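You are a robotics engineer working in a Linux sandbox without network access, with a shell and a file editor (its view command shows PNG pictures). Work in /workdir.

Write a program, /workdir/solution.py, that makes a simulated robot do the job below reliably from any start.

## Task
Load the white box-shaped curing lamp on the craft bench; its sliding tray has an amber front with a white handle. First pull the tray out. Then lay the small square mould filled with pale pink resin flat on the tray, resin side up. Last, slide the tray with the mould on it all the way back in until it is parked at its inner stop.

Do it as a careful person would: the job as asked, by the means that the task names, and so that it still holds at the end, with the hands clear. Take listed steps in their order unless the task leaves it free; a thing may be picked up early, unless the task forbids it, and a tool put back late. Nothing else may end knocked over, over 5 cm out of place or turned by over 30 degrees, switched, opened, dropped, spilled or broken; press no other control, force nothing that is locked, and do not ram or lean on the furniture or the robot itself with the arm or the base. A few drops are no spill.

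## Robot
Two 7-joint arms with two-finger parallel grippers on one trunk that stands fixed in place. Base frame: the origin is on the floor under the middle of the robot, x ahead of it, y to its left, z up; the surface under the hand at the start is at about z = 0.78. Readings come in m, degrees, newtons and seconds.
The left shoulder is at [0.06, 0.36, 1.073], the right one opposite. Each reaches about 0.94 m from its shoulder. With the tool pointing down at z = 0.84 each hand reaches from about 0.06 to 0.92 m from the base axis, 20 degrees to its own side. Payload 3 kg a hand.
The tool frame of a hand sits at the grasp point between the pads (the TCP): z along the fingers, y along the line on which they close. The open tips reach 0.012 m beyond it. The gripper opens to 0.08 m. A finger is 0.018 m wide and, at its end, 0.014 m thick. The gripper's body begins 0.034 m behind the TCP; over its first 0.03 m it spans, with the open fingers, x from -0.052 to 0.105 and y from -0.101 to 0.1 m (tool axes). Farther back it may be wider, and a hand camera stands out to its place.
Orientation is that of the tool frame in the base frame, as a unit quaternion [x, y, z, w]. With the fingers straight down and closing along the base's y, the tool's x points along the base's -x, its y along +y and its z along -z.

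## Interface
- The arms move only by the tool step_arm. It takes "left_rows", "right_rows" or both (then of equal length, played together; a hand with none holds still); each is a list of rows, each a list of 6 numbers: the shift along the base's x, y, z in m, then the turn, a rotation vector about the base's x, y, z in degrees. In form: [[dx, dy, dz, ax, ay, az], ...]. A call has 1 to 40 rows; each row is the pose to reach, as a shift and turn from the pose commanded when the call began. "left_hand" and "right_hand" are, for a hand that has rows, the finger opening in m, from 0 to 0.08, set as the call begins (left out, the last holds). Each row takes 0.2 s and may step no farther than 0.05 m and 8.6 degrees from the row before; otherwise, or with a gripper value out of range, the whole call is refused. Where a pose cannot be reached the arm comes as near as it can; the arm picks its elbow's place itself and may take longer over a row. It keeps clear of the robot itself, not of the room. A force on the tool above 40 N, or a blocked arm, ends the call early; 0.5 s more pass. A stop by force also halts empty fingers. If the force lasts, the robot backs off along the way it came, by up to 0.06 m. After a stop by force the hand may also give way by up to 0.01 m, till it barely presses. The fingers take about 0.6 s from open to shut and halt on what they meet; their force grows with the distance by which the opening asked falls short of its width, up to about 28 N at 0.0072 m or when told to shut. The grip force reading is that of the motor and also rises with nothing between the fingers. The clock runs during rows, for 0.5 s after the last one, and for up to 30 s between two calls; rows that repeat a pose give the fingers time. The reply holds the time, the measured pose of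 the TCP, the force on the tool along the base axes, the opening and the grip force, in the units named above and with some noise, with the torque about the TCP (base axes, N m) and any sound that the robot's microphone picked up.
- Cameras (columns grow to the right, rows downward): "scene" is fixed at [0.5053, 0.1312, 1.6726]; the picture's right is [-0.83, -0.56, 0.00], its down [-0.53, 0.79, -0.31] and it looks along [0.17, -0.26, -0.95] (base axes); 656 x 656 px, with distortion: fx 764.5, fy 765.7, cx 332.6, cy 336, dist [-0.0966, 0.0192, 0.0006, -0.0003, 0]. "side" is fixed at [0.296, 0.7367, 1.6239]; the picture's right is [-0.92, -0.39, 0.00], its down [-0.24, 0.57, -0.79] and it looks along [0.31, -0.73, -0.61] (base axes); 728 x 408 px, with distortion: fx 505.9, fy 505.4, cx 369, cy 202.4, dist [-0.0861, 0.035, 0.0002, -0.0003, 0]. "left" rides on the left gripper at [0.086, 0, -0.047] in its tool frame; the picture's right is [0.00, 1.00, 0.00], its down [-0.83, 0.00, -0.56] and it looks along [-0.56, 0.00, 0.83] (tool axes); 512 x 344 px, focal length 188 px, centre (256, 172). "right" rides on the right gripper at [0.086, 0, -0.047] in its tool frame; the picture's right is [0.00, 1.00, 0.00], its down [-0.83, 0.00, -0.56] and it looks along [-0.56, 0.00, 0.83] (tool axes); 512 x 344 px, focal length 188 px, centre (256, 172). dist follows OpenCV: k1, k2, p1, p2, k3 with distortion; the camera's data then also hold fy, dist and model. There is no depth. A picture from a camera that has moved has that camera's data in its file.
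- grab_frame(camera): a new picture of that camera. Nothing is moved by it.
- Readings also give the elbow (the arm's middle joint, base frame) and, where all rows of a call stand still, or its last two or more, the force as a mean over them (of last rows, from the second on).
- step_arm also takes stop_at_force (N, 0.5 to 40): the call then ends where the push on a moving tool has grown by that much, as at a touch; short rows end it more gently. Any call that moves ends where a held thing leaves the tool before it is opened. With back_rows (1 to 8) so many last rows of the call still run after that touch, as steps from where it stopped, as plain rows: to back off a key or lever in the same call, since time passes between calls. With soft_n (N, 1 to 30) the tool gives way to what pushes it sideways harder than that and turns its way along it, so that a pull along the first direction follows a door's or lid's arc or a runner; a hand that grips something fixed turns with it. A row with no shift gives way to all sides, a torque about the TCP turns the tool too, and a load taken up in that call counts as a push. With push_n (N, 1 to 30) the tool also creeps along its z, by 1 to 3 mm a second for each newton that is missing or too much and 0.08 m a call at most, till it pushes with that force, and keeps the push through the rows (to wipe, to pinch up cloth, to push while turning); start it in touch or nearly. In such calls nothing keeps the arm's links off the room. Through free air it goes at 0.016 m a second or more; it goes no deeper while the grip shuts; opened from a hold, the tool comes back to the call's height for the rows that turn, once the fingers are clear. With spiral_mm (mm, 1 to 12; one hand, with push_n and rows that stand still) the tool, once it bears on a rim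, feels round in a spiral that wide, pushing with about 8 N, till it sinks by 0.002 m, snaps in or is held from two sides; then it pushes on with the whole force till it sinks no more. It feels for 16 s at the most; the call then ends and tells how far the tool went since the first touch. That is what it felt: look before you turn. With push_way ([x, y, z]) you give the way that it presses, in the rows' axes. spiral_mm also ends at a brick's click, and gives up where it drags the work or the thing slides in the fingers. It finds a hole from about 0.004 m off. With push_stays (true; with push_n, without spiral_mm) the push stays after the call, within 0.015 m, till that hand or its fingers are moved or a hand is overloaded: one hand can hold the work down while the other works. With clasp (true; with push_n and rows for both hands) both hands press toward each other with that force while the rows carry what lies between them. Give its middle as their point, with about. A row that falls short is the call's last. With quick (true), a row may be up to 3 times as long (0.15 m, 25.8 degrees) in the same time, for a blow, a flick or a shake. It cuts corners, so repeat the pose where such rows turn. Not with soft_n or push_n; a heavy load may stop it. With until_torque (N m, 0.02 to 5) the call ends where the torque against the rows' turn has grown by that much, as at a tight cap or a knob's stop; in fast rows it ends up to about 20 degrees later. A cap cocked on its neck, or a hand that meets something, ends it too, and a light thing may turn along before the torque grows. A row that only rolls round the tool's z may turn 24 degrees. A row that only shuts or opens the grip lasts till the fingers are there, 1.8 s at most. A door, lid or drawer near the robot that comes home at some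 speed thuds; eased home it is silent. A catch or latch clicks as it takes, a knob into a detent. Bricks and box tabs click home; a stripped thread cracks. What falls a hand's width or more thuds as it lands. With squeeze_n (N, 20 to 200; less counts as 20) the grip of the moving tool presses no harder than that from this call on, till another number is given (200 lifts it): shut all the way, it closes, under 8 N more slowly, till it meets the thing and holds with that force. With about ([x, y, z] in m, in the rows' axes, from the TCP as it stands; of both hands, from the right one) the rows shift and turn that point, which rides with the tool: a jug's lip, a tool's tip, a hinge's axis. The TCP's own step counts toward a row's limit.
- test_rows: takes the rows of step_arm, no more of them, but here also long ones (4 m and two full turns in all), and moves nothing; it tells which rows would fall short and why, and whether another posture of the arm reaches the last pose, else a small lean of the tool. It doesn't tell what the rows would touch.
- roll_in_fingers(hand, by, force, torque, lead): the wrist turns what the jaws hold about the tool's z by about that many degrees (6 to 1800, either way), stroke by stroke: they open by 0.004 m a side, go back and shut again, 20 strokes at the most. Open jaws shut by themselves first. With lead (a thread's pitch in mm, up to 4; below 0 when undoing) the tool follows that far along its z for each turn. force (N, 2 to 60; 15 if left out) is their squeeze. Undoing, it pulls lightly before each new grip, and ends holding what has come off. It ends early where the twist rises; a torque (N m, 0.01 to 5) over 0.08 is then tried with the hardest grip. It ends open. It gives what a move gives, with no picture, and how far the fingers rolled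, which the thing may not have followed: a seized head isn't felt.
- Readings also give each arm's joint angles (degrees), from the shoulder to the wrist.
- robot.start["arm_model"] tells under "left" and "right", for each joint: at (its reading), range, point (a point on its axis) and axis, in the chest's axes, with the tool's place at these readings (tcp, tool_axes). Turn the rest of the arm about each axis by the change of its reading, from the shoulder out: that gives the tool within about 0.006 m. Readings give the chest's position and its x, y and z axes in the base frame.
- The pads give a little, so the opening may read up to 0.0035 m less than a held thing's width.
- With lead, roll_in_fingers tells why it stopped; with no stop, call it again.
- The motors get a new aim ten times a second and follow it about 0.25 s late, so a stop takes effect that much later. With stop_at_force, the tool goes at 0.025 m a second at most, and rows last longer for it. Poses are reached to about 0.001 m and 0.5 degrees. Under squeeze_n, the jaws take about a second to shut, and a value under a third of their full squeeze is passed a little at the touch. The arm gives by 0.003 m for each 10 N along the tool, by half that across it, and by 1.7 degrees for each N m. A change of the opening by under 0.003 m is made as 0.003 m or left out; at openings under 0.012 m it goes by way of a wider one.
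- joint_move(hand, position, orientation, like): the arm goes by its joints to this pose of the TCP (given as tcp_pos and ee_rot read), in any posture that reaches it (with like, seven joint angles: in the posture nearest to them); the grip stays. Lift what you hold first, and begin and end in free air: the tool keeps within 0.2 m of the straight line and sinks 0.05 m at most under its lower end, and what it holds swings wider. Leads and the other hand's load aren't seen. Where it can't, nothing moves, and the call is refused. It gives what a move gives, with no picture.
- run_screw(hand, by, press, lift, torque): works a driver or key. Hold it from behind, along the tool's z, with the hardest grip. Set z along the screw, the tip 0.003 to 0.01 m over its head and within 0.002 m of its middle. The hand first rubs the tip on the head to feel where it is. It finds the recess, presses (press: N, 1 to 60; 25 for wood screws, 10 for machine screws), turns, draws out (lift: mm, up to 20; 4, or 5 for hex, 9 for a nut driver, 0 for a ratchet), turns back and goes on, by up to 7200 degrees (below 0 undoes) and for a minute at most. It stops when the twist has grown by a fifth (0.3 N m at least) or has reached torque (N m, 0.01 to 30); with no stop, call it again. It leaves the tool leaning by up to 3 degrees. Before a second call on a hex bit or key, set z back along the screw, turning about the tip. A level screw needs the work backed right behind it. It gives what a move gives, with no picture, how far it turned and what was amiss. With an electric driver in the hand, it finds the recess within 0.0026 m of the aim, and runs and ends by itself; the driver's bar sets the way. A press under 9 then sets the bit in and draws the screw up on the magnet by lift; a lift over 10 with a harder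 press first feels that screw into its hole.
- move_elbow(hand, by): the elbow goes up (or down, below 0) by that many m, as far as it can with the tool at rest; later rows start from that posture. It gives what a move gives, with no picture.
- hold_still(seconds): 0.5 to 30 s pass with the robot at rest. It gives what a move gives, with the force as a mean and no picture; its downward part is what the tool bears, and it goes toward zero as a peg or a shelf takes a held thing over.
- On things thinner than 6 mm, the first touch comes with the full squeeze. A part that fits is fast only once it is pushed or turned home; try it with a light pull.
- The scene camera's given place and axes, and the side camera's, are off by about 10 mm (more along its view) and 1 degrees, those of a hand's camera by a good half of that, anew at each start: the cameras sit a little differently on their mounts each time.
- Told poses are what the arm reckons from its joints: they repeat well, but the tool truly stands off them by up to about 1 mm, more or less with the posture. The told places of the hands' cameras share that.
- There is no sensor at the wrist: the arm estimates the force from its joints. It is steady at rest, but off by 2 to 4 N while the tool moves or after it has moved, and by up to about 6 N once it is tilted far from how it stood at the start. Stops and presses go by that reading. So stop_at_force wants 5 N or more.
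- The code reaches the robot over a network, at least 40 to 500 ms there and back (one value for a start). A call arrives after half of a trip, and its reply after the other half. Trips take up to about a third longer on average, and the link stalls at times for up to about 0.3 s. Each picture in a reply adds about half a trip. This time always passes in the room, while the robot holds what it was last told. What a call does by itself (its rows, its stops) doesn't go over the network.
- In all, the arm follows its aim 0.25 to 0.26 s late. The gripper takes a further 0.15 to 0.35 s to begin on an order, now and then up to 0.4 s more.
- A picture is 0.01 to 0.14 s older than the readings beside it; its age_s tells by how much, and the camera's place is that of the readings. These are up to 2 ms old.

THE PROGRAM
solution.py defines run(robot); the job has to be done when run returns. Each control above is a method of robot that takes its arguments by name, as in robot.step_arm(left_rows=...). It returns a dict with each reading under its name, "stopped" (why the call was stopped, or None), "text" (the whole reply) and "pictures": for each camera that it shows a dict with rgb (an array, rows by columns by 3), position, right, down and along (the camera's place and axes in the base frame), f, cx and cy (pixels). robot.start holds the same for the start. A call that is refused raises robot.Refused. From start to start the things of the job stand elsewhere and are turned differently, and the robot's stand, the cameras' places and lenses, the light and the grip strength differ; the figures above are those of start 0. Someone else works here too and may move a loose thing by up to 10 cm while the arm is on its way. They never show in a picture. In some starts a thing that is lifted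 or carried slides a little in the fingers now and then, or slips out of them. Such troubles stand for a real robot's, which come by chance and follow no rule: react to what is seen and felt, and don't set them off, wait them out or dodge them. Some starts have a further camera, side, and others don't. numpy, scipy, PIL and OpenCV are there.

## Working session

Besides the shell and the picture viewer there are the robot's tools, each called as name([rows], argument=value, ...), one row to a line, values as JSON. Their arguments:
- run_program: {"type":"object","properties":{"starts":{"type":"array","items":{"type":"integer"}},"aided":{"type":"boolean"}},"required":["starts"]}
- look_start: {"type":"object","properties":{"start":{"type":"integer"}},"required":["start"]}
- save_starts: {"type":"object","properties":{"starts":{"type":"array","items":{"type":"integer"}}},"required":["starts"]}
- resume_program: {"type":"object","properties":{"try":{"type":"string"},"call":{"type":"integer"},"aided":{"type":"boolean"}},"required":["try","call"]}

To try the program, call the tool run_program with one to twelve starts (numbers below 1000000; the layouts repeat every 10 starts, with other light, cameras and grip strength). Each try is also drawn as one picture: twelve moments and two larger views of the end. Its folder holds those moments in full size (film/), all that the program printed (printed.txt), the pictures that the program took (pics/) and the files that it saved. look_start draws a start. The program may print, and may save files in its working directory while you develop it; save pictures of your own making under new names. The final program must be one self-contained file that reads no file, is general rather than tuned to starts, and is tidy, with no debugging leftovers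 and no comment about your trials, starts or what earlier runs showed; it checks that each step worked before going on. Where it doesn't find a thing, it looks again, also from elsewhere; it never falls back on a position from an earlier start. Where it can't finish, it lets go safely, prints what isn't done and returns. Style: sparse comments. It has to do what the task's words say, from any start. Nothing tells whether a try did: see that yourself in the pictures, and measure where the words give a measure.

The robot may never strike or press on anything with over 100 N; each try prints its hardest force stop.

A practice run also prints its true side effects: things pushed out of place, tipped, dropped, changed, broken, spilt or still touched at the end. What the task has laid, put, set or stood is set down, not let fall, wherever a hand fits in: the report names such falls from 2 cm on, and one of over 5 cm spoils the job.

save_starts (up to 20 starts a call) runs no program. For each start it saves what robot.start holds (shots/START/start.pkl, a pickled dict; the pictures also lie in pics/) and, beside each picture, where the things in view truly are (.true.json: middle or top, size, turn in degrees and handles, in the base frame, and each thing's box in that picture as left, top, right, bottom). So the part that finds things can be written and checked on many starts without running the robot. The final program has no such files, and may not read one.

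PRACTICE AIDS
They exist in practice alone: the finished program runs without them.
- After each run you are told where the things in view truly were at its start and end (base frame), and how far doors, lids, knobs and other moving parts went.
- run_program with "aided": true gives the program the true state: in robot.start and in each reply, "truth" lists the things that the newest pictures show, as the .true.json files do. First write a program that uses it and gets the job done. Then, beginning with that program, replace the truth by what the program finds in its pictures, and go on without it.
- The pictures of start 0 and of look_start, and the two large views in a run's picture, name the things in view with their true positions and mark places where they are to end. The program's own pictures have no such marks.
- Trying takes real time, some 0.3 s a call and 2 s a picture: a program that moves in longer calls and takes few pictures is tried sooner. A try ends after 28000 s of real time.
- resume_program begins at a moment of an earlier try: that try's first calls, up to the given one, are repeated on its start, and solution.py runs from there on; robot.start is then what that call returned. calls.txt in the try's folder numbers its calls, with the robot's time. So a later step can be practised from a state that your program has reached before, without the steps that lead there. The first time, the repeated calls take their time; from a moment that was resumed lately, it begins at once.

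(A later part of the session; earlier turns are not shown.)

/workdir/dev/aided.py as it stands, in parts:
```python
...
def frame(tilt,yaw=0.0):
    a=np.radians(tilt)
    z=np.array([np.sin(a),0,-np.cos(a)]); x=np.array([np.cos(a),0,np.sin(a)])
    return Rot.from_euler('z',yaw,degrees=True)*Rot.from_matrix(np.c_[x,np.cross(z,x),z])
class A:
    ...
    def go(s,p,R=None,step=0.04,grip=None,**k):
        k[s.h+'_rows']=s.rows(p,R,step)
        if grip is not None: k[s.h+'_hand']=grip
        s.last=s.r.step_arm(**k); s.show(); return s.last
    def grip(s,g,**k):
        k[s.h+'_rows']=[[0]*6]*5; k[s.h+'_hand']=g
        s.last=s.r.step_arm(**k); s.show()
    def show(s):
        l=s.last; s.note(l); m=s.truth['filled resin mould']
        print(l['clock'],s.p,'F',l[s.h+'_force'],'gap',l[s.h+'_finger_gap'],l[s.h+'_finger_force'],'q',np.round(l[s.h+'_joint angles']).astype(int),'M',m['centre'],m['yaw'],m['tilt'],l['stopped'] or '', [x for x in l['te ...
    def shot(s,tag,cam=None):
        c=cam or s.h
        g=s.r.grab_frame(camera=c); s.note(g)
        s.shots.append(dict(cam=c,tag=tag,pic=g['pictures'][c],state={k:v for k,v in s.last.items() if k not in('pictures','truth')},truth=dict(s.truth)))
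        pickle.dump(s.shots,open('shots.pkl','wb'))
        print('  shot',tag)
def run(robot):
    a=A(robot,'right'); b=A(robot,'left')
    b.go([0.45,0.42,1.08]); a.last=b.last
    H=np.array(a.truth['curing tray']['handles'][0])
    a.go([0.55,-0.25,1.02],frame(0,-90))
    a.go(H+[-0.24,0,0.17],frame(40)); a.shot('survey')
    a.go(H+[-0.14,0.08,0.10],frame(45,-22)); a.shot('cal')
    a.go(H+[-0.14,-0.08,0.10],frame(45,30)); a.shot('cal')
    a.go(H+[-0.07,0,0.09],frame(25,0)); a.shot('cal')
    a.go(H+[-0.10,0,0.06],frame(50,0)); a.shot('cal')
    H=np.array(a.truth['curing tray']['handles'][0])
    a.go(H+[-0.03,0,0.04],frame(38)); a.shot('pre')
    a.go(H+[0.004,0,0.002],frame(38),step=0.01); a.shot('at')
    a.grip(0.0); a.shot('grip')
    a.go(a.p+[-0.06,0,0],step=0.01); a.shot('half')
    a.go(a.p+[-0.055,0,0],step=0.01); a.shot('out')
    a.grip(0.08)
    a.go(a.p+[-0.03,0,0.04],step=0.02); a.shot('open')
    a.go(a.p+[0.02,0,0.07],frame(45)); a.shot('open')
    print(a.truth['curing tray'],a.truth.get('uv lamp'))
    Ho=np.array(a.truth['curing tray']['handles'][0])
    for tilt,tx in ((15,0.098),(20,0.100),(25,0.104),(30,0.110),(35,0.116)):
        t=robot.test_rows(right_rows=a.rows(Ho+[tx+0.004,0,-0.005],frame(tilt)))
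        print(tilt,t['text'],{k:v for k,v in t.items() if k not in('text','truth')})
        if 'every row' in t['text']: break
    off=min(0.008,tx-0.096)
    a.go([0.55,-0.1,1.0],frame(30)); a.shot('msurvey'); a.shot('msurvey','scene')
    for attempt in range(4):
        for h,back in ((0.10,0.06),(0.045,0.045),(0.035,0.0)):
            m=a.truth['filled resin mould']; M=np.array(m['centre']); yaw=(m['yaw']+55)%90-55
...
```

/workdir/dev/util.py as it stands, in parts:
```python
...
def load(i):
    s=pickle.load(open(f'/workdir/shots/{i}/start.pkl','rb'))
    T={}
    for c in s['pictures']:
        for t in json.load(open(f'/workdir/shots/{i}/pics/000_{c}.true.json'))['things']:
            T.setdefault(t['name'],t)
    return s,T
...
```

```bash
cd /workdir; cut -c1-260 runs/004_start1/printed.txt | head -70; cd dev; python3 -c "
from util import *
for r in ('004_start0','004_start1'):
  S=pickle.load(open(f'../runs/{r}/shots.pkl','rb'))
  for s in S:
    t=s['truth']
    print(s['tag'],s['state']['right_tcp_pos'],s['state']['right_force'],t['curing tray']['now'],t['curing tray']['handles'],t['curing tray']['axis'],{k:v for k,v in t.get('uv lamp',{}).items() if k in('centre','yaw','tilt')})
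"
```

```text
2.1 [0.45   0.4205 1.0799] F [-0.8, 0.8, 2.4] gap 0.08 0.1 q [  3 -28 -11 145  -6  63  -4] M [0.574, -0.22, 0.785] -136.0 0  
5.1 [ 0.5496 -0.25    1.0202] F [1.1, 0.8, -0.3] gap 0.08 0.1 q [ 10  -4   2 132   0  53 -77] M [0.574, -0.22, 0.785] -136.0 0  
8.3 [ 0.5905 -0.1001  0.9801] F [-3.3, 0.9, 0.8] gap 0.08 0.1 q [ 16   7   7 131 -76  16 -86] M [0.574, -0.22, 0.785] -136.0 0  
  shot survey
9.8 [ 0.6922 -0.021   0.9101] F [-2.2, 1.4, 2.6] gap 0.08 0.1 q [ 26  34   8 100 -73  41 -70] M [0.574, -0.22, 0.785] -136.0 0  
  shot cal
12.7 [ 0.6913 -0.1786  0.9094] F [-2.1, 0.6, 2.4] gap 0.08 0.2 q [ -19   36   31  101 -156   -6  -52] M [0.574, -0.22, 0.785] -136.0 0  
  shot cal
15.4 [ 0.7604 -0.1011  0.8996] F [-0.7, -0.3, 1.7] gap 0.08 0.1 q [ -13   47   41   94  -64   37 -119] M [0.574, -0.22, 0.785] -136.0 0  
  shot cal
17.7 [ 0.7314 -0.1001  0.8708] F [-2.9, 3.3, 2.6] gap 0.08 0.1 q [  -2   40   25  102 -116   26  -63] M [0.574, -0.22, 0.785] -136.0 0  
  shot cal
18.9 [ 0.8006 -0.1002  0.8496] F [-2.9, 1.9, 1.2] gap 0.08 0.0 q [  -3   53   27   85  -83   25 -101] M [0.574, -0.22, 0.785] -136.0 0  
  shot pre
20.9 [ 0.835  -0.1002  0.8115] F [-2.4, 1.9, 1.6] gap 0.08 0.0 q [  -1   63   26   73  -81   25 -106] M [0.574, -0.22, 0.785] -136.0 0  
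  shot at
23.0 [ 0.8349 -0.1003  0.8115] F [-2.3, 1.8, 1.5] gap 0.059 38.4 q [  -1   63   26   73  -81   25 -106] M [0.574, -0.22, 0.785] -136.0 0  
  shot grip
25.1 [ 0.7758 -0.1001  0.8117] F [1.2, 0.9, 2.4] gap 0.0588 38.5 q [ -2  54  24  88 -91  23 -91] M [0.574, -0.22, 0.785] -136.0 0  
  shot half
27.0 [ 0.7214 -0.0997  0.8116] F [0.7, 1.5, 2.9] gap 0.0588 37.5 q [ -1  46  22 100 -99  22 -78] M [0.574, -0.22, 0.785] -136.0 0  
  shot out
29.1 [ 0.7197 -0.0997  0.8122] F [-0.9, 1.4, 2.5] gap 0.0799 0.1 q [ -1  46  22 100 -99  22 -79] M [0.574, -0.22, 0.785] -136.0 0  
30.3 [ 0.6897 -0.1002  0.8522] F [-2.5, 1.1, 2.4] gap 0.0799 0.1 q [ -2  38  24 108 -97  22 -78] M [0.574, -0.22, 0.785] -136.0 0  
  shot open
31.5 [ 0.7103 -0.0995  0.9221] F [-1.6, 2.3, 1.2] gap 0.0799 0.1 q [ -3  32  25 108 -99  22 -76] M [0.574, -0.22, 0.785] -136.0 0  
  shot open
{'name': 'curing tray', 'centre': [0.78, -0.1, 0.797], 'handles': [[0.717, -0.099, 0.81]], 'moves': 'slides', 'axis': [-1.0, 0.01, 0.0], 'now': 0.0724, 'shut_open': [0.0, 0.115]} {'name': 'uv lamp', 'centre': [0.894, -0.102, 0.822], 'size': [0.18, 0.15, 0.084]
15 every row is in reach {'stopped': None, 'every row is in reach': '', 'pictures': {}}
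33.4 [ 0.5495 -0.0998  0.9999] F [-1.7, 2.6, 1.8] gap 0.0799 0.0 q [ -11   -1   38  139  -41   19 -117] M [0.574, -0.22, 0.785] -136.0 0  
  shot msurvey
  shot msurvey
35.7 [ 0.5337 -0.1786  0.8845] F [-0.1, 1.8, 0.3] gap 0.0799 0.2 q [-11  12  33 137 -40  33 -79] M [0.574, -0.22, 0.785] -136.0 0  
  shot mould
36.8 [ 0.5438 -0.189   0.8306] F [0.2, 1.0, 0.4] gap 0.0799 0.0 q [-10  22  29 134 -52  30 -71] M [0.574, -0.22, 0.785] -136.0 0  
  shot mould
38.0 [ 0.5759 -0.2219  0.8201] F [-0.6, 2.0, 0.8] gap 0.0799 0.2 q [-12  25  26 130 -54  30 -74] M [0.574, -0.22, 0.785] -136.0 0  
  shot mould
39.7 [ 0.5749 -0.2209  0.7959] F [1.3, 2.1, 1.5] gap 0.0799 0.1 q [-10  29  23 129 -59  28 -70] M [0.574, -0.22, 0.785] -136.0 0  
  shot astride
43.0 [ 0.5749 -0.221   0.7962] F [1.3, 2.1, 1.6] gap 0.0463 18.0 q [-10  29  23 129 -59  28 -70] M [0.574, -0.22, 0.786] -136.0 0  
  shot held
44.5 [ 0.5755 -0.221   0.8206] F [-0.1, 2.5, -0.5] gap 0.0463 17.3 q [-11  25  26 130 -54  29 -74] M [0.575, -0.22, 0.81] -136.0 0  
  shot lifted
46.9 [ 0.6472 -0.0993  0.8212] F [-1.7, 0.2, -0.4] gap 0.0463 17.5 q [ -10   40   34  112  -58   30 -115] M [0.646, -0.099, 0.811] -90.0 0  
  shot near
48.2 [ 0.6617 -0.0987  0.8559] F [-0.3, 2.7, 0.4] gap 0.0463 17.5 q [ -12   38   37  110  -52   34 -120] M [0.66, -0.098, 0.845] -90.0 1  
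  shot high
50.5 [ 0.8146 -0.0995  0.8559] F [-3.1, 1.3, 1.8] gap 0.0462 17.1 q [  -3   60   35   70  -46   48 -138] M [0.813, -0.099, 0.843] -90.0 0  
  shot over
52.1 [ 0.8153 -0.0983  0.8157] F [-2.2, 0.9, 1.3] gap 0.0462 17.2 q [  -2   64   33   68  -48   46 -137] M [0.814, -0.098, 0.803] -90.0 0  
  shot low
54.2 [ 0.8152 -0.0987  0.8075] F [-1.2, -0.3, 3.5] gap 0.0462 16.7 q [  -2   65   33   67  -48   46 -138] M [0.814, -0.098, 0.795] -90.0 1 stopped in row 6 (right hand): the force on the tool changed by as much as was asked; the commanded pose now lies on the 
  shot down
56.3 [ 0.8152 -0.0987  0.8075] F [-1.3, -0.2, 3.3] gap 0.0702 0.0 q [  -2   65   33   67  -48   46 -138] M [0.814, -0.098, 0.794] -90.0 0  
  shot released
57.8 [ 0.815  -0.0988  0.8621] F [0.5, 1.5, 0.0] gap 0.0702 0.1 q [  -3   60   35   70  -46   49 -139] M [0.814, -0.098, 0.794] -90.0 0  
  shot placed
59.3 [ 0.7468 -0.0991  0.8806] F [-1.7, 2.6, 1.1] gap 0.08 0.2 q [  4  40  16  99 -80  19 -94] M [0.814, -0.098, 0.794] -90.0 0  
  shot placed
60.4 [ 0.6876 -0.1     0.8698] F [0.5, 1.8, 1.6] gap 0.08 0.0 q [  7  33  13 110 -90  17 -80] M [0.814, -0.098, 0.794] -90.0 0  
  shot placed
61.6 [ 0.7223 -0.0987  0.8383] F [-2.0, 1.5, 2.4] gap 0.08 0.0 q [  7  42  13 101 -88  17 -84] M [0.814, -0.098, 0.794] -90.0 0  
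63.0 [ 0.7474 -0.1005  0.8123] F [-2.7, 1.9, 2.7] gap 0.08 0.1 q [  8  48  12  94 -89  16 -84] M [0.815, -0.098, 0.794] -90.0 0  
65.8 [ 0.7473 -0.1007  0.812 ] F [-2.4, 1.8, 2.6] gap 0.0591 18.1 q [  8  48  12  94 -89  16 -84] M [0.815, -0.098, 0.794] -90.0 0  
  shot regrip
68.2 [ 0.8086 -0.1009  0.8114] F [-5.5, 1.1, 2.5] gap 0.0591 18.0 q [   5   57   16   81  -78   19 -101] M [0.875, -0.099, 0.794] -90.0 0  
  shot push
69.1 [ 0.8103 -0.1004  0.8112] F [-5.5, 0.3, 2.4] gap 0.0591 18.7 q [   5   57   16   80  -78   19 -101] M [0.877, -0.098, 0.794] -90.0 0  
  shot push
survey [0.6409, -0.05, 0.9796] [0.2, -2.5, -2.2] 0.0 [[0.881, -0.05, 0.81]] [-1.0, 0.0, 0.0] {'centre': [0.985, -0.05, 0.822], 'yaw': -90.0, 'tilt': 0}
cal [0.7407, 0.0294, 0.9104] [1.8, -2.9, -1.7] 0.0 [[0.881, -0.05, 0.81]] [-1.0, 0.0, 0.0] {'centre': [0.985, -0.05, 0.822], 'yaw': -90.0, 'tilt': 0}
cal [0.7409, -0.1292, 0.9104] [0.7, -3.2, -2.0] 0.0 [[0.881, -0.05, 0.81]] [-1.0, 0.0, 0.0] {'centre': [0.985, -0.05, 0.822], 'yaw': -90.0, 'tilt': 0}
cal [0.8119, -0.0516, 0.8998] [1.4, -2.3, -2.0] 0.0 [[0.881, -0.05, 0.81]] [-1.0, 0.0, 0.0] {'centre': [0.985, -0.05, 0.822], 'yaw': -90.0, 'tilt': 0}
cal [0.7813, -0.0499, 0.8708] [2.5, -3.2, -2.6] 0.0 [[0.881, -0.05, 0.81]] [-1.0, 0.0, 0.0] {'centre': [0.985, -0.05, 0.822], 'yaw': -90.0, 'tilt': 0}
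pre [0.8505, -0.0504, 0.8502] [0.7, -2.1, -2.3] 0.0 [[0.881, -0.05, 0.81]] [-1.0, 0.0, 0.0] {'centre': [0.985, -0.05, 0.822], 'yaw': -90.0, 'tilt': 0}
at [0.8848, -0.0487, 0.8108] [1.1, -2.4, -0.6] 0.0 [[0.881, -0.05, 0.81]] [-1.0, 0.0, 0.0] {'centre': [0.985, -0.05, 0.822], 'yaw': -90.0, 'tilt': 0}
grip [0.8848, -0.049, 0.8108] [1.3, -2.2, -0.7] 0.0 [[0.881, -0.048, 0.81]] [-1.0, 0.01, 0.0] {'centre': [0.985, -0.049, 0.822], 'yaw': -90.0, 'tilt': 0}
half [0.8252, -0.0485, 0.8106] [3.5, -2.4, -1.1] 0.0589 [[0.822, -0.048, 0.81]] [-1.0, 0.01, 0.0] {'centre': [0.985, -0.049, 0.822], 'yaw': -90.0, 'tilt': 0}
out [0.77, -0.0483, 0.8109] [1.9, -2.1, -2.2] 0.1134 [[0.767, -0.048, 0.81]] [-1.0, 0.01, 0.0] {'centre': [0.984, -0.049, 0.822], 'yaw': -90.0, 'tilt': 0}
open [0.7398, -0.0488, 0.8503] [1.6, -2.6, -2.8] 0.1133 [[0.767, -0.048, 0.81]] [-1.0, 0.01, 0.0] {'centre': [0.984, -0.049, 0.822], 'yaw': -90.0, 'tilt': 0}
open [0.7604, -0.0482, 0.9213] [1.3, -2.1, -1.7] 0.1133 [[0.767, -0.048, 0.81]] [-1.0, 0.01, 0.0] {'centre': [0.984, -0.049, 0.822], 'yaw': -90.0, 'tilt': 0}
msurvey [0.5496, -0.1006, 0.9998] [0.6, -2.8, -1.6] 0.1133 [[0.767, -0.048, 0.81]] [-1.0, 0.01, 0.0] {'centre': [0.984, -0.049, 0.822], 'yaw': -90.0, 'tilt': 0}
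msurvey [0.5496, -0.1006, 0.9998] [0.6, -2.8, -1.6] 0.1133 [[0.767, -0.048, 0.81]] [-1.0, 0.01, 0.0] {'centre': [0.984, -0.049, 0.822], 'yaw': -90.0, 'tilt': 0}
mould [0.5728, -0.0323, 0.8845] [0.5, -2.2, -1.5] 0.1133 [[0.767, -0.048, 0.81]] [-1.0, 0.01, 0.0] {'centre': [0.984, -0.049, 0.822], 'yaw': -90.0, 'tilt': 0}
mould [0.5888, -0.035, 0.8305] [0.6, -1.4, -1.7] 0.1133 [[0.767, -0.048, 0.81]] [-1.0, 0.01, 0.0] {'centre': [0.984, -0.049, 0.822], 'yaw': -90.0, 'tilt': 0}
mould [0.6325, -0.041, 0.82] [0.8, -3.3, -1.1] 0.1133 [[0.767, -0.048, 0.81]] [-1.0, 0.01, 0.0] {'centre': [0.984, -0.049, 0.822], 'yaw': -90.0, 'tilt': 0}
astride [0.6335, -0.0413, 0.7969] [0.8, -1.2, -2.0] 0.1133 [[0.767, -0.048, 0.81]] [-1.0, 0.01, 0.0] {'centre': [0.984, -0.049, 0.822], 'yaw': -90.0, 'tilt': 0}
held [0.6336, -0.0413, 0.7972] [0.9, -1.3, -1.8] 0.1133 [[0.767, -0.048, 0.81]] [-1.0, 0.01, 0.0] {'centre': [0.984, -0.049, 0.822], 'yaw': -90.0, 'tilt': 0}
lifted [0.6335, -0.0411, 0.822] [1.1, -2.4, -2.1] 0.1133 [[0.767, -0.048, 0.81]] [-1.0, 0.01, 0.0] {'centre': [0.984, -0.049, 0.822], 'yaw': -90.0, 'tilt': 0}
near [0.6968, -0.0481, 0.8214] [1.4, -1.4, -1.3] 0.1133 [[0.767, -0.048, 0.81]] [-1.0, 0.01, 0.0] {'centre': [0.984, -0.049, 0.822], 'yaw': -90.0, 'tilt': 0}
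high [0.7124, -0.0481, 0.8565] [1.5, -2.4, -1.9] 0.1133 [[0.767, -0.048, 0.81]] [-1.0, 0.01, 0.0] {'centre': [0.984, -0.049, 0.822], 'yaw': -90.0, 'tilt': 0}
over [0.8709, -0.0481, 0.8575] [0.5, -1.0, -0.4] 0.1133 [[0.767, -0.048, 0.81]] [-1.0, 0.01, 0.0] {'centre': [0.984, -0.049, 0.822], 'yaw': -90.0, 'tilt': 0}
low [0.8708, -0.0483, 0.8164] [1.3, -1.8, -1.4] 0.1133 [[0.767, -0.048, 0.81]] [-1.0, 0.01, 0.0] {'centre': [0.984, -0.049, 0.822], 'yaw': -90.0, 'tilt': 0}
down [0.8716, -0.0477, 0.8062] [-0.6, -2.5, 2.6] 0.1133 [[0.767, -0.048, 0.81]] [-1.0, 0.01, 0.0] {'centre': [0.984, -0.049, 0.822], 'yaw': -90.0, 'tilt': 0}
released [0.8716, -0.0476, 0.8062] [1.2, -1.9, 0.0] 0.1133 [[0.767, -0.048, 0.81]] [-1.0, 0.01, 0.0] {'centre': [0.984, -0.049, 0.822], 'yaw': -90.0, 'tilt': 0}
placed [0.8714, -0.0477, 0.8612] [1.4, -1.7, -1.4] 0.1133 [[0.767, -0.048, 0.81]] [-1.0, 0.01, 0.0] {'centre': [0.984, -0.049, 0.822], 'yaw': -90.0, 'tilt': 0}
placed [0.797, -0.047, 0.88] [1.1, -1.3, -0.9] 0.1133 [[0.767, -0.048, 0.81]] [-1.0, 0.01, 0.0] {'centre': [0.984, -0.049, 0.822], 'yaw': -90.0, 'tilt': 0}
placed [0.7363, -0.0493, 0.8694] [1.1, -2.5, -3.0] 0.1133 [[0.767, -0.048, 0.81]] [-1.0, 0.01, 0.0] {'centre': [0.984, -0.049, 0.822], 'yaw': -90.0, 'tilt': 0}
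regrip [0.7718, -0.0487, 0.8119] [1.6, -3.8, -1.9] 0.1132 [[0.767, -0.048, 0.81]] [-1.0, 0.01, 0.0] {'centre': [0.984, -0.049, 0.822], 'yaw': -90.0, 'tilt': 0}
push [0.8796, -0.0485, 0.8119] [-0.5, -4.8, -2.8] 0.0056 [[0.875, -0.048, 0.81]] [-1.0, 0.01, 0.0] {'centre': [0.984, -0.049, 0.822], 'yaw': -91.0, 'tilt': 0}
push [0.8814, -0.0482, 0.812] [0.1, -4.4, -2.6] 0.0036 [[0.877, -0.048, 0.81]] [-1.0, 0.01, 0.0] {'centre': [0.984, -0.049, 0.822], 'yaw': -91.0, 'tilt': 0}
push [0.8835, -0.0483, 0.812] [-0.4, -4.1, -1.5] 0.0016 [[0.879, -0.048, 0.81]] [-1.0, 0.01, 0.0] {'centre': [0.984, -0.049, 0.822], 'yaw': -91.0, 'tilt': 0}
push [0.8853, -0.0483, 0.8122] [-1.8, -3.7, -1.0] -0.0 [[0.88, -0.047, 0.81]] [-1.0, 0.01, 0.0] {'centre': [0.984, -0.049, 0.822], 'yaw': -91.0, 'tilt': 0}
push [0.8868, -0.0475, 0.8121] [-2.9, -3.0, -0.4] -0.0 [[0.882, -0.047, 0.81]] [-1.0, 0.01, 0.0] {'centre': [0.986, -0.048, 0.822], 'yaw': -91.0, 'tilt': 0}
shut [0.8581, -0.048, 0.851] [2.2, -2.2, -1.0] 0.0 [[0.882, -0.047, 0.81]] [-1.0, 0.01, 0.0] {'centre': [0.986, -0.048, 0.822], 'yaw': -91.0, 'tilt': 0}
shut [0.7882, -0.0492, 0.8728] [1.7, -3.6, -2.4] 0.0 [[0.882, -0.047, 0.81]] [-1.0, 0.01, 0.0] {'centre': [0.986, -0.048, 0.822], 'yaw': -91.0, 'tilt': 0}
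survey [0.5905, -0.1001, 0.9801] [-3.3, 0.9, 0.8] 0.0 [[0.831, -0.1, 0.81]] [-1.0, 0.0, 0.0] {}
cal [0.6922, -0.021, 0.9101] [-2.2, 1.4, 2.6] 0.0 [[0.831, -0.1, 0.81]] [-1.0, 0.0, 0.0] {'centre': [0.935, -0.1, 0.822], 'yaw': -90.0, 'tilt': 0}
cal [0.6913, -0.1786, 0.9094] [-2.1, 0.6, 2.4] 0.0 [[0.831, -0.1, 0.81]] [-1.0, 0.0, 0.0] {'centre': [0.935, -0.1, 0.822], 'yaw': -90.0, 'tilt': 0}
cal [0.7604, -0.1011, 0.8996] [-0.7, -0.3, 1.7] 0.0 [[0.831, -0.1, 0.81]] [-1.0, 0.0, 0.0] {'centre': [0.935, -0.1, 0.822], 'yaw': -90.0, 'tilt': 0}
cal [0.7314, -0.1001, 0.8708] [-2.9, 3.3, 2.6] 0.0 [[0.831, -0.1, 0.81]] [-1.0, 0.0, 0.0] {'centre': [0.935, -0.1, 0.822], 'yaw': -90.0, 'tilt': 0}
pre [0.8006, -0.1002, 0.8496] [-2.9, 1.9, 1.2] 0.0 [[0.831, -0.1, 0.81]] [-1.0, 0.0, 0.0] {'centre': [0.935, -0.1, 0.822], 'yaw': -90.0, 'tilt': 0}
at [0.835, -0.1002, 0.8115] [-2.4, 1.9, 1.6] 0.0 [[0.831, -0.1, 0.81]] [-1.0, 0.0, 0.0] {'centre': [0.935, -0.1, 0.822], 'yaw': -90.0, 'tilt': 0}
grip [0.8349, -0.1003, 0.8115] [-2.3, 1.8, 1.5] 0.0 [[0.831, -0.1, 0.81]] [-1.0, 0.0, 0.0] {'centre': [0.935, -0.1, 0.822], 'yaw': -90.0, 'tilt': 0}
half [0.7758, -0.1001, 0.8117] [1.2, 0.9, 2.4] 0.0428 [[0.772, -0.099, 0.81]] [-1.0, 0.0, 0.0] {'centre': [0.919, -0.1, 0.822], 'yaw': -90.0, 'tilt': 0}
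out [0.7214, -0.0997, 0.8116] [0.7, 1.5, 2.9] 0.0721 [[0.718, -0.099, 0.81]] [-1.0, 0.01, 0.0] {'centre': [0.894, -0.102, 0.822], 'yaw': -91.0, 'tilt': 0}
open [0.6897, -0.1002, 0.8522] [-2.5, 1.1, 2.4] 0.0724 [[0.717, -0.099, 0.81]] [-1.0, 0.01, 0.0] {'centre': [0.894, -0.102, 0.822], 'yaw': -91.0, 'tilt': 0}
open [0.7103, -0.0995, 0.9221] [-1.6, 2.3, 1.2] 0.0724 [[0.717, -0.099, 0.81]] [-1.0, 0.01, 0.0] {'centre': [0.894, -0.102, 0.822], 'yaw': -91.0, 'tilt': 0}
msurvey [0.5495, -0.0998, 0.9999] [-1.7, 2.6, 1.8] 0.0724 [[0.717, -0.099, 0.81]] [-1.0, 0.01, 0.0] {'centre': [0.894, -0.102, 0.822], 'yaw': -91.0, 'tilt': 0}
msurvey [0.5495, -0.0998, 0.9999] [-1.7, 2.6, 1.8] 0.0724 [[0.717, -0.099, 0.81]] [-1.0, 0.01, 0.0] {'centre': [0.894, -0.102, 0.822], 'yaw': -91.0, 'tilt': 0}
mould [0.5337, -0.1786, 0.8845] [-0.1, 1.8, 0.3] 0.0724 [[0.717, -0.099, 0.81]] [-1.0, 0.01, 0.0] {'centre': [0.894, -0.102, 0.822], 'yaw': -91.0, 'tilt': 0}
mould [0.5438, -0.189, 0.8306] [0.2, 1.0, 0.4] 0.0724 [[0.717, -0.099, 0.81]] [-1.0, 0.01, 0.0] {'centre': [0.894, -0.102, 0.822], 'yaw': -91.0, 'tilt': 0}
mould [0.5759, -0.2219, 0.8201] [-0.6, 2.0, 0.8] 0.0724 [[0.717, -0.099, 0.81]] [-1.0, 0.01, 0.0] {'centre': [0.894, -0.102, 0.822], 'yaw': -91.0, 'tilt': 0}
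astride [0.5749, -0.2209, 0.7959] [1.3, 2.1, 1.5] 0.0724 [[0.717, -0.099, 0.81]] [-1.0, 0.01, 0.0] {'centre': [0.894, -0.102, 0.822], 'yaw': -91.0, 'tilt': 0}
held [0.5749, -0.221, 0.7962] [1.3, 2.1, 1.6] 0.0724 [[0.717, -0.099, 0.81]] [-1.0, 0.01, 0.0] {'centre': [0.894, -0.102, 0.822], 'yaw': -91.0, 'tilt': 0}
lifted [0.5755, -0.221, 0.8206] [-0.1, 2.5, -0.5] 0.0724 [[0.717, -0.099, 0.81]] [-1.0, 0.01, 0.0] {'centre': [0.894, -0.102, 0.822], 'yaw': -91.0, 'tilt': 0}
near [0.6472, -0.0993, 0.8212] [-1.7, 0.2, -0.4] 0.0724 [[0.717, -0.099, 0.81]] [-1.0, 0.01, 0.0] {'centre': [0.894, -0.102, 0.822], 'yaw': -91.0, 'tilt': 0}
high [0.6617, -0.0987, 0.8559] [-0.3, 2.7, 0.4] 0.0724 [[0.717, -0.099, 0.81]] [-1.0, 0.01, 0.0] {'centre': [0.894, -0.102, 0.822], 'yaw': -91.0, 'tilt': 0}
over [0.8146, -0.0995, 0.8559] [-3.1, 1.3, 1.8] 0.0666 [[0.743, -0.1, 0.81]] [-1.0, 0.02, 0.0] {'centre': [0.914, -0.102, 0.822], 'yaw': -91.0, 'tilt': 0}
low [0.8153, -0.0983, 0.8157] [-2.2, 0.9, 1.3] 0.0666 [[0.743, -0.1, 0.81]] [-1.0, 0.02, 0.0] {'centre': [0.914, -0.102, 0.822], 'yaw': -91.0, 'tilt': 0}
down [0.8152, -0.0987, 0.8075] [-1.2, -0.3, 3.5] 0.0666 [[0.743, -0.1, 0.81]] [-1.0, 0.02, 0.0] {'centre': [0.914, -0.102, 0.822], 'yaw': -91.0, 'tilt': 0}
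released [0.8152, -0.0987, 0.8075] [-1.3, -0.2, 3.3] 0.0666 [[0.743, -0.1, 0.81]] [-1.0, 0.02, 0.0] {'centre': [0.914, -0.102, 0.822], 'yaw': -91.0, 'tilt': 0}
placed [0.815, -0.0988, 0.8621] [0.5, 1.5, 0.0] 0.0666 [[0.743, -0.1, 0.81]] [-1.0, 0.02, 0.0] {'centre': [0.914, -0.102, 0.822], 'yaw': -91.0, 'tilt': 0}
placed [0.7468, -0.0991, 0.8806] [-1.7, 2.6, 1.1] 0.0666 [[0.743, -0.1, 0.81]] [-1.0, 0.02, 0.0] {'centre': [0.914, -0.102, 0.822], 'yaw': -91.0, 'tilt': 0}
placed [0.6876, -0.1, 0.8698] [0.5, 1.8, 1.6] 0.0666 [[0.743, -0.1, 0.81]] [-1.0, 0.02, 0.0] {'centre': [0.914, -0.102, 0.822], 'yaw': -91.0, 'tilt': 0}
regrip [0.7473, -0.1007, 0.812] [-2.4, 1.8, 2.6] 0.0663 [[0.744, -0.1, 0.81]] [-1.0, 0.01, 0.0] {'centre': [0.914, -0.102, 0.822], 'yaw': -91.0, 'tilt': 0}
push [0.8086, -0.1009, 0.8114] [-5.5, 1.1, 2.5] 0.0641 [[0.804, -0.1, 0.81]] [-1.0, 0.01, 0.0] {'centre': [0.973, -0.103, 0.822], 'yaw': -91.0, 'tilt': 0}
push [0.8103, -0.1004, 0.8112] [-5.5, 0.3, 2.4] 0.0628 [[0.806, -0.1, 0.81]] [-1.0, 0.02, 0.0] {'centre': [0.973, -0.103, 0.822], 'yaw': -91.0, 'tilt': 0}
push [0.8123, -0.1, 0.8116] [-6.1, 0.6, 2.0] 0.0611 [[0.808, -0.099, 0.81]] [-1.0, 0.02, 0.0] {'centre': [0.974, -0.102, 0.822], 'yaw': -91.0, 'tilt': 0}
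push [0.8144, -0.1003, 0.8114] [-5.6, 1.3, 1.7] 0.0595 [[0.81, -0.099, 0.81]] [-1.0, 0.02, 0.0] {'centre': [0.974, -0.102, 0.822], 'yaw': -91.0, 'tilt': 0}
push [0.8163, -0.1001, 0.8114] [-5.8, 1.7, 1.9] 0.0576 [[0.812, -0.099, 0.81]] [-1.0, 0.02, 0.0] {'centre': [0.974, -0.102, 0.822], 'yaw': -91.0, 'tilt': 0}
shut [0.7865, -0.1004, 0.8516] [-2.4, 0.8, 4.3] 0.0573 [[0.813, -0.101, 0.81]] [-1.0, 0.01, 0.0] {'centre': [0.974, -0.103, 0.822], 'yaw': -91.0, 'tilt': 0}
shut [0.7171, -0.1004, 0.8716] [-2.0, -0.2, 1.9] 0.0573 [[0.813, -0.101, 0.81]] [-1.0, 0.01, 0.0] {'centre': [0.974, -0.103, 0.822], 'yaw': -91.0, 'tilt': 0}
```

View /workdir/runs/004_start1/film.png

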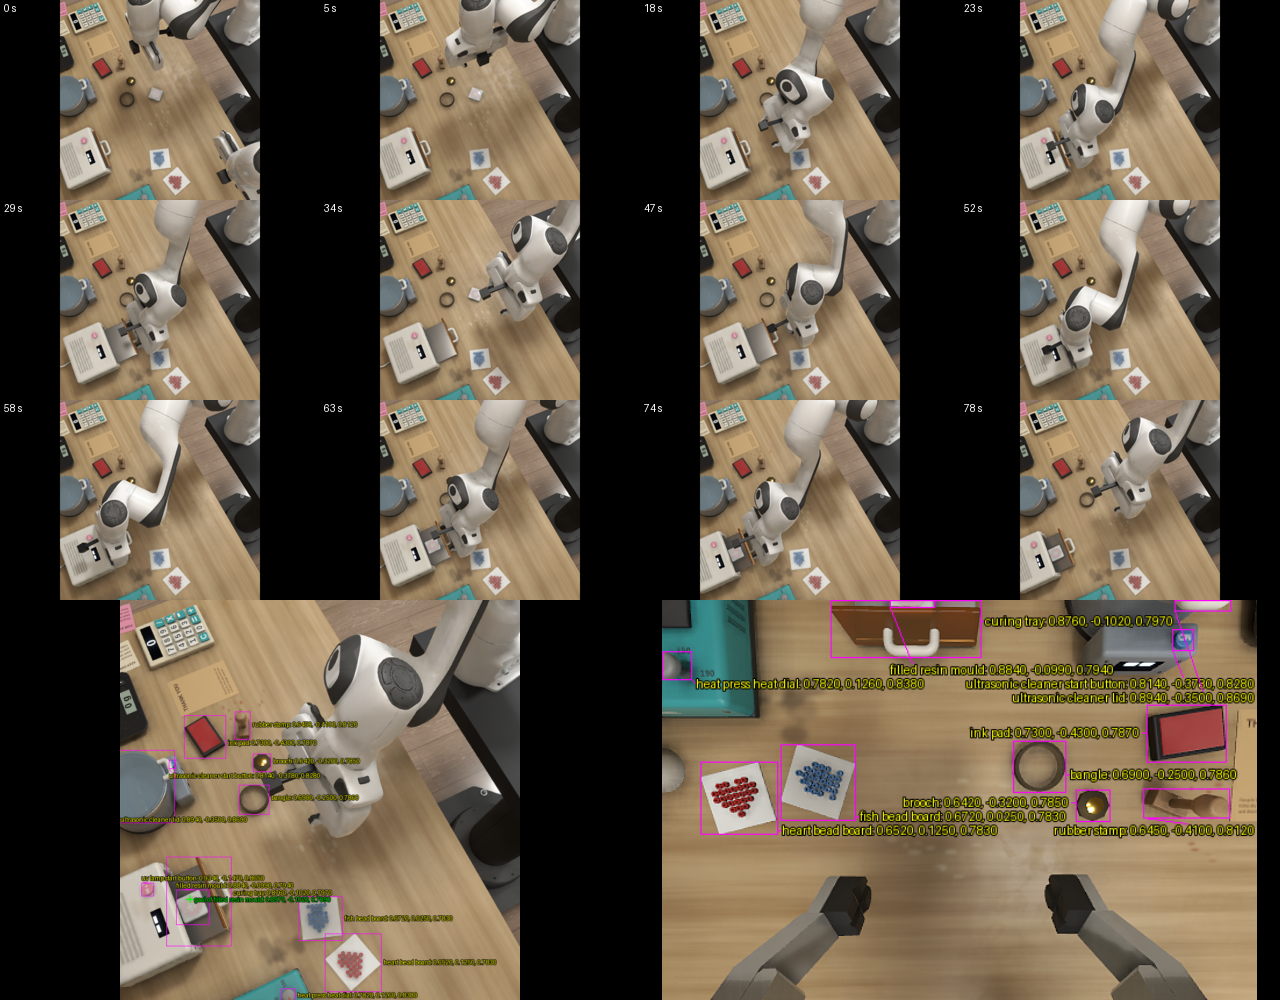

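```bash
cd /workdir; python3 - <<'E'
s=open('dev/aided.py').read()
head=s[:s.index('def run(robot)')]
open('dev/head.py','w').write(head)
open('solution.py','w').write(head.replace("        print(l['clock'],s.p","        if 0: print(l['clock'],s.p").replace("        print('  shot',tag)\n","")+'''
def run(robot):
    a=A(robot,'right'); b=A(robot,'left')
    b.go([0.45,0.42,1.08]); a.last=b.last
    H=np.array(a.truth['curing tray']['handles'][0])
    a.go([0.55,-0.25,1.02],frame(0,-90))
    a.go(H+[-0.24,0,0.17],frame(40)); a.shot('survey')
    a.go(H+[-0.14,0.08,0.10],frame(45,-22)); a.shot('cal')
    a.go(H+[-0.14,-0.08,0.10],frame(35,25)); a.shot('cal')
    a.go(H+[-0.07,0,0.09],frame(25,0)); a.shot('cal')
    a.go(H+[-0.10,0,0.06],frame(45,0)); a.shot('cal')
    a.go(H+[-0.03,0,0.04],frame(38)); a.shot('pre')
    a.go(H+[0.004,0,0.002],frame(38),step=0.01)
    a.grip(0.0,squeeze_n=20); a.shot('grip')
    f0=np.array(a.last['right_force'])
    for v,d in ((4,-0.016),(8,-0.016),(16,-0.024),(32,-0.032),(8,-0.02),(8,0.02),(16,0.024),(32,0.032)):
        n=int(round(abs(d)/(v*0.0002)))
        s0=a.truth['curing tray']['now']; L0=np.array(a.truth['uv lamp']['centre'])
        a.last=robot.step_arm(right_rows=[[d*k/n,0,0,0,0,0] for k in range(1,n+1)]); a.shot('slide')
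        print('v',v,'d',d*1000,'tray %.1f'%(1000*(a.truth['curing tray']['now']-s0)),'lamp',np.round(1000*(np.array(a.truth['uv lamp']['centre'])-L0)),'dF',np.round(np.array(a.last['right_force'])-f0,1))
    a.grip(0.08); a.go(a.p+[-0.03,0,0.04])
''')
E
```

```text
(no output)
```

run_program(starts=[1,2,3,4,5,6,7,8,9,10,11,12], aided=true)

```text
start 1: the program ran to its end; ended at 46 s after 35 calls; force stops 0; side effects: none; picture: runs/005_start1/film.png
truly, at the start (base frame, m): curing tray middle [0.894, -0.1, 0.797], slid to 0.0 (shut 0.0, open 0.115); filled resin mould middle [0.574, -0.22, 0.785], turned -136.0 degrees; brooch middle [0.642, -0.32, 0.785], turned -90.0 degrees; rubber stamp middle [0.645, -0.41, 0.812], turned -112.0 degrees; bangle middle [0.69, -0.25, 0.786], turned -90.0 degrees; label roll middle [0.638, 0.27, 0.805], turned -90.0 degrees; heart bead board middle [0.652, 0.125, 0.783], turned -76.0 degrees; ink pad middle [0.73, -0.43, 0.787], turned -81.0 degrees; label roll middle [0.688, 0.218, 0.805], turned -90.0 degrees; ultrasonic cleaner start button middle [0.814, -0.378, 0.828], slid to -0.0 (shut 0.0, open 0.002); spent label roll middle [0.648, 0.338, 0.805], turned -90.0 degrees; fish bead board middle [0.672, 0.025, 0.783], turned -109.0 degrees; heat press heat dial middle [0.782, 0.126, 0.838], turned to 0.0 degrees (shut 0.0, open 180.0); order card middle [0.69, -0.55, 0.78], turned -90.0 degrees; heat press switch middle [0.774, 0.265, 0.83], turned to -0.0 degrees (shut 0.0, open 20.0); ultrasonic cleaner lid middle [0.894, -0.35, 0.869], turned to -0.0 degrees (shut 0.0, open 100.0)
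truly, at the end (base frame, m): curing tray middle [0.862, -0.1, 0.797], slid to 0.0321 (shut 0.0, open 0.115); filled resin mould middle [0.574, -0.22, 0.785], turned -136.0 degrees; curing tray bed top [0.883, -0.1, 0.789], turned -90.0 degrees; uv lamp start button middle [0.895, -0.145, 0.865], slid to -0.0 (shut 0.0, open 0.002); uv lamp middle [0.935, -0.1, 0.822], turned -90.0 degrees; fish bead board middle [0.672, 0.025, 0.783], turned -109.0 degrees; bangle middle [0.69, -0.25, 0.786], turned -90.0 degrees; heat press heat dial middle [0.782, 0.126, 0.838], turned to 0.0 degrees (shut 0.0, open 180.0); heart bead board middle [0.652, 0.125, 0.783], turned -76.0 degrees; brooch middle [0.642, -0.32, 0.785], turned -90.0 degrees; ultrasonic cleaner middle [0.89, -0.35, 0.823], turned -90.0 degrees; ultrasonic cleaner lid middle [0.894, -0.35, 0.869], turned to -0.0 degrees (shut 0.0, open 100.0); ultrasonic cleaner start button middle [0.814, -0.378, 0.828], slid to -0.0 (shut 0.0, open 0.002); uv lamp cord middle [1.077, -0.14, 0.807]; heat press middle [0.883, 0.19, 0.821], turned -90.0 degrees; label roll middle [0.688, 0.218, 0.805], turned -90.0 degrees
truly, parts that move: curing tray slides from 0 (shut) to 115 (open) mm: 0 at the start, 0 to 107.1 on the way, 32.1 at the end; ultrasonic cleaner start button slides from 0 (shut) to 2 (open) mm: -0 at the start, -0 to -0 on the way, -0 at the end; heat press heat dial turns from 0 (shut) to 180 (open) degrees: 0 at the start, 0 to 0 on the way, 0 at the end; heat press switch turns from 0 (shut) to 20 (open) degrees: -0 at the start, -0 to -0 on the way, -0 at the end; ultrasonic cleaner lid turns from 0 (shut) to 100 (open) degrees: -0 at the start, -0 to -0 on the way, -0 at the end; press lever turns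 from 0 (shut) to 32 (open) degrees: -0 at the start, -0 to -0 on the way, -0 at the end; uv lamp start button slides from 0 (shut) to 2 (open) mm: -0 at the start, -0 to -0 on the way, -0 at the end
v 4 d -16.0 tray 15.0 lamp [0. 0. 0.] dF [ 3.2 -0.8  1.5]
v 8 d -16.0 tray 16.4 lamp [0. 0. 0.] dF [ 3.2 -2.7  0.7]
v 16 d -24.0 tray 23.9 lamp [0. 0. 0.] dF [ 2.3 -1.   0.9]
v 32 d -32.0 tray 31.8 lamp [0. 0. 0.] dF [ 2.2 -0.9  1. ]
v 8 d -20.0 tray 20.0 lamp [0. 0. 0.] dF [ 3.2 -2.4 -0.6]
v 8 d 20.0 tray -18.9 lamp [0. 0. 0.] dF [-3.6 -1.4  0.3]
v 16 d 24.0 tray -23.5 lamp [0. 0. 0.] dF [-4.3  0.4  0.2]
v 32 d 32.0 tray -32.5 lamp [0. 0. 0.] dF [-5.2 -0.4 -0.2]

start 2: the program ran to its end; ended at 46 s after 35 calls; force stops 0; side effects: none; picture: runs/005_start2/film.png
truly, at the start (base frame, m): curing tray middle [0.894, 0.0, 0.797], slid to 0.0 (shut 0.0, open 0.115); filled resin mould middle [0.58, -0.082, 0.785], turned -47.0 degrees; curing tray bed top [0.915, 0.0, 0.789], turned -90.0 degrees; rubber stamp middle [0.645, -0.31, 0.812], turned -112.0 degrees; brooch middle [0.642, -0.22, 0.785], turned -90.0 degrees; ultrasonic cleaner start button middle [0.814, -0.278, 0.828], slid to -0.0 (shut 0.0, open 0.002); bangle middle [0.69, -0.15, 0.786], turned -90.0 degrees; ink pad middle [0.73, -0.33, 0.787], turned -81.0 degrees; label roll middle [0.638, 0.37, 0.805], turned -90.0 degrees; heart bead board middle [0.652, 0.225, 0.783], turned -76.0 degrees; ultrasonic cleaner lid middle [0.894, -0.25, 0.869], turned to -0.0 degrees (shut 0.0, open 100.0); label roll middle [0.688, 0.318, 0.805], turned -90.0 degrees; fish bead board middle [0.672, 0.125, 0.783], turned -109.0 degrees; spent label roll middle [0.648, 0.438, 0.805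], turned -90.0 degrees; heat press heat dial middle [0.782, 0.226, 0.838], turned to 0.0 degrees (shut 0.0, open 180.0); ultrasonic cleaner middle [0.89, -0.25, 0.823], turned -90.0 degrees
truly, at the end (base frame, m): curing tray middle [0.862, 0.001, 0.797], slid to 0.0307 (shut 0.0, open 0.115); filled resin mould middle [0.58, -0.082, 0.785], turned -47.0 degrees; curing tray bed top [0.883, 0.001, 0.789], turned -90.0 degrees; uv lamp start button middle [0.893, -0.044, 0.865], slid to -0.0 (shut 0.0, open 0.002); uv lamp middle [0.934, 0.0, 0.822], turned -90.0 degrees; fish bead board middle [0.672, 0.125, 0.783], turned -109.0 degrees; bangle middle [0.69, -0.15, 0.786], turned -90.0 degrees; heat press heat dial middle [0.782, 0.226, 0.838], turned to 0.0 degrees (shut 0.0, open 180.0); heart bead board middle [0.652, 0.225, 0.783], turned -76.0 degrees; brooch middle [0.642, -0.22, 0.785], turned -90.0 degrees; ultrasonic cleaner middle [0.89, -0.25, 0.823], turned -90.0 degrees; ultrasonic cleaner lid middle [0.894, -0.25, 0.869], turned to -0.0 degrees (shut 0.0, open 100.0); ultrasonic cleaner start button middle [0.814, -0.278, 0.828], slid to -0.0 (shut 0.0, open 0.002); uv lamp cord middle [1.076, -0.039, 0.807]; heat press middle [0.883, 0.29, 0.821], turned -90.0 degrees; label roll middle [0.688, 0.318, 0.805], turned -90.0 degrees
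truly, parts that move: curing tray slides from 0 (shut) to 115 (open) mm: 0 at the start, 0 to 104.7 on the way, 30.7 at the end; ultrasonic cleaner start button slides from 0 (shut) to 2 (open) mm: -0 at the start, -0 to -0 on the way, -0 at the end; ultrasonic cleaner lid turns from 0 (shut) to 100 (open) degrees: -0 at the start, -0 to -0 on the way, -0 at the end; heat press heat dial turns from 0 (shut) to 180 (open) degrees: 0 at the start, 0 to 0 on the way, 0 at the end; uv lamp start button slides from 0 (shut) to 2 (open) mm: -0 at the start, -0 to -0 on the way, -0 at the end; calculator clear key slides from 0 (shut) to 2 (open) mm: -0 at the start, -0 to -0 on the way, -0 at the end; heat press switch turns from 0 (shut) to 20 (open) degrees: -0 at the start, -0 to -0 on the way, -0 at the end
v 4 d -16.0 tray 14.1 lamp [0. 0. 0.] dF [ 4.7  0.5 -0.3]
v 8 d -16.0 tray 15.2 lamp [-1.  0.  0.] dF [ 4.5 -1.6 -0.7]
v 16 d -24.0 tray 23.4 lamp [0. 0. 0.] dF [ 4.6 -0.3 -0.4]
v 32 d -32.0 tray 32.5 lamp [-1.  0.  0.] dF [ 3.5 -0.6 -0.6]
v 8 d -20.0 tray 19.5 lamp [0. 0. 0.] dF [ 5.  -0.6  1.5]
v 8 d 20.0 tray -17.0 lamp [1. 0. 0.] dF [-4.9  0.2  2. ]
v 16 d 24.0 tray -24.3 lamp [0. 0. 0.] dF [-4.6 -1.6  1.6]
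v 32 d 32.0 tray -32.2 lamp [0. 0. 0.] dF [-3.6 -0.9  0.3]

start 3: the program ran to its end; ended at 53 s after 35 calls; force stops 0; side effects: none; picture: runs/005_start3/film.png
truly, at the start (base frame, m): curing tray middle [0.894, -0.05, 0.797], slid to 0.0 (shut 0.0, open 0.115); filled resin mould middle [0.46, -0.019, 0.785], turned 148.0 degrees; curing tray bed top [0.915, -0.05, 0.789], turned -90.0 degrees; heart bead board middle [0.652, 0.175, 0.783], turned -76.0 degrees; label roll middle [0.688, 0.268, 0.805], turned -90.0 degrees; fish bead board middle [0.672, 0.075, 0.783], turned -109.0 degrees; label roll middle [0.638, 0.32, 0.805], turned -90.0 degrees; heat press heat dial middle [0.782, 0.176, 0.838], turned to 0.0 degrees (shut 0.0, open 180.0); rubber stamp middle [0.645, -0.36, 0.812], turned -112.0 degrees; brooch middle [0.642, -0.27, 0.785], turned -90.0 degrees; heat press switch middle [0.774, 0.315, 0.83], turned to -0.0 degrees (shut 0.0, open 20.0); spent label roll middle [0.648, 0.388, 0.805], turned -90.0 degrees; ink pad middle [0.73, -0.38, 0.787], turned -81.0 degrees; bangle middle [0.69, -0.2, 0.786], turned -90.0 degrees; order card middle [0.69, -0.5, 0.78], turned -90.0 degrees; ultrasonic cleaner start button middle [0.814, -0.328, 0.828], slid to -0.0 (shut 0.0, open 0.002)
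truly, at the end (base frame, m): curing tray middle [0.863, -0.051, 0.797], slid to 0.0313 (shut 0.0, open 0.115); filled resin mould middle [0.46, -0.019, 0.785], turned 148.0 degrees; curing tray bed top [0.884, -0.051, 0.789], turned -92.0 degrees; uv lamp start button middle [0.894, -0.097, 0.865], slid to -0.0 (shut 0.0, open 0.002); uv lamp middle [0.935, -0.053, 0.822], turned -92.0 degrees; fish bead board middle [0.672, 0.075, 0.783], turned -109.0 degrees; bangle middle [0.69, -0.2, 0.786], turned -90.0 degrees; heat press heat dial middle [0.782, 0.176, 0.838], turned to 0.0 degrees (shut 0.0, open 180.0); heart bead board middle [0.652, 0.175, 0.783], turned -76.0 degrees; brooch middle [0.642, -0.27, 0.785], turned -90.0 degrees; ultrasonic cleaner middle [0.89, -0.3, 0.823], turned -90.0 degrees; ultrasonic cleaner lid middle [0.894, -0.3, 0.869], turned to -0.0 degrees (shut 0.0, open 100.0); ultrasonic cleaner start button middle [0.814, -0.328, 0.828], slid to -0.0 (shut 0.0, open 0.002); uv lamp cord middle [1.077, -0.094, 0.807]; heat press middle [0.883, 0.24, 0.821], turned -90.0 degrees; label roll middle [0.688, 0.268, 0.805], turned -90.0 degrees
truly, parts that move: curing tray slides from 0 (shut) to 115 (open) mm: 0 at the start, 0 to 31.9 on the way, 31.3 at the end; heat press heat dial turns from 0 (shut) to 180 (open) degrees: 0 at the start, 0 to 0 on the way, 0 at the end; heat press switch turns from 0 (shut) to 20 (open) degrees: -0 at the start, -0 to -0 on the way, -0 at the end; ultrasonic cleaner start button slides from 0 (shut) to 2 (open) mm: -0 at the start, -0 to -0 on the way, -0 at the end; press lever turns from 0 (shut) to 32 (open) degrees: -0 at the start, -0 to -0 on the way, -0 at the end; calculator clear key slides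 from 0 (shut) to 2 (open) mm: -0 at the start, -0 to -0 on the way, -0 at the end; ultrasonic cleaner lid turns from 0 (shut) to 100 (open) degrees: -0 at the start, -0 to -0 on the way, -0 at the end; uv lamp start button slides from 0 (shut) to 2 (open) mm: -0 at the start, -0 to -0 on the way, -0 at the end
v 4 d -16.0 tray 0.7 lamp [-15.   0.   0.] dF [-0.2 -0.6 -0.6]
v 8 d -16.0 tray 0.1 lamp [-15.  -1.   0.] dF [1.8 0.2 0. ]
v 16 d -24.0 tray 0.4 lamp [-23.  -1.   0.] dF [ 3.7  0.3 -0.6]
v 32 d -32.0 tray 10.8 lamp [-21.  -1.   0.] dF [ 3.3 -1.6 -0.6]
v 8 d -20.0 tray 19.9 lamp [0. 0. 0.] dF [ 3.4  0.3 -0.6]
v 8 d 20.0 tray 0.0 lamp [19.  0.  0.] dF [ 0.3  1.5 -0.3]
v 16 d 24.0 tray 0.0 lamp [23.  0.  0.] dF [-2.9  0.5 -1.1]
v 32 d 32.0 tray -0.6 lamp [32.  0.  0.] dF [-1.4 -0.7  0.5]

start 4: the program ran to its end; ended at 52 s after 35 calls; force stops 0; side effects: none; picture: runs/005_start4/film.png
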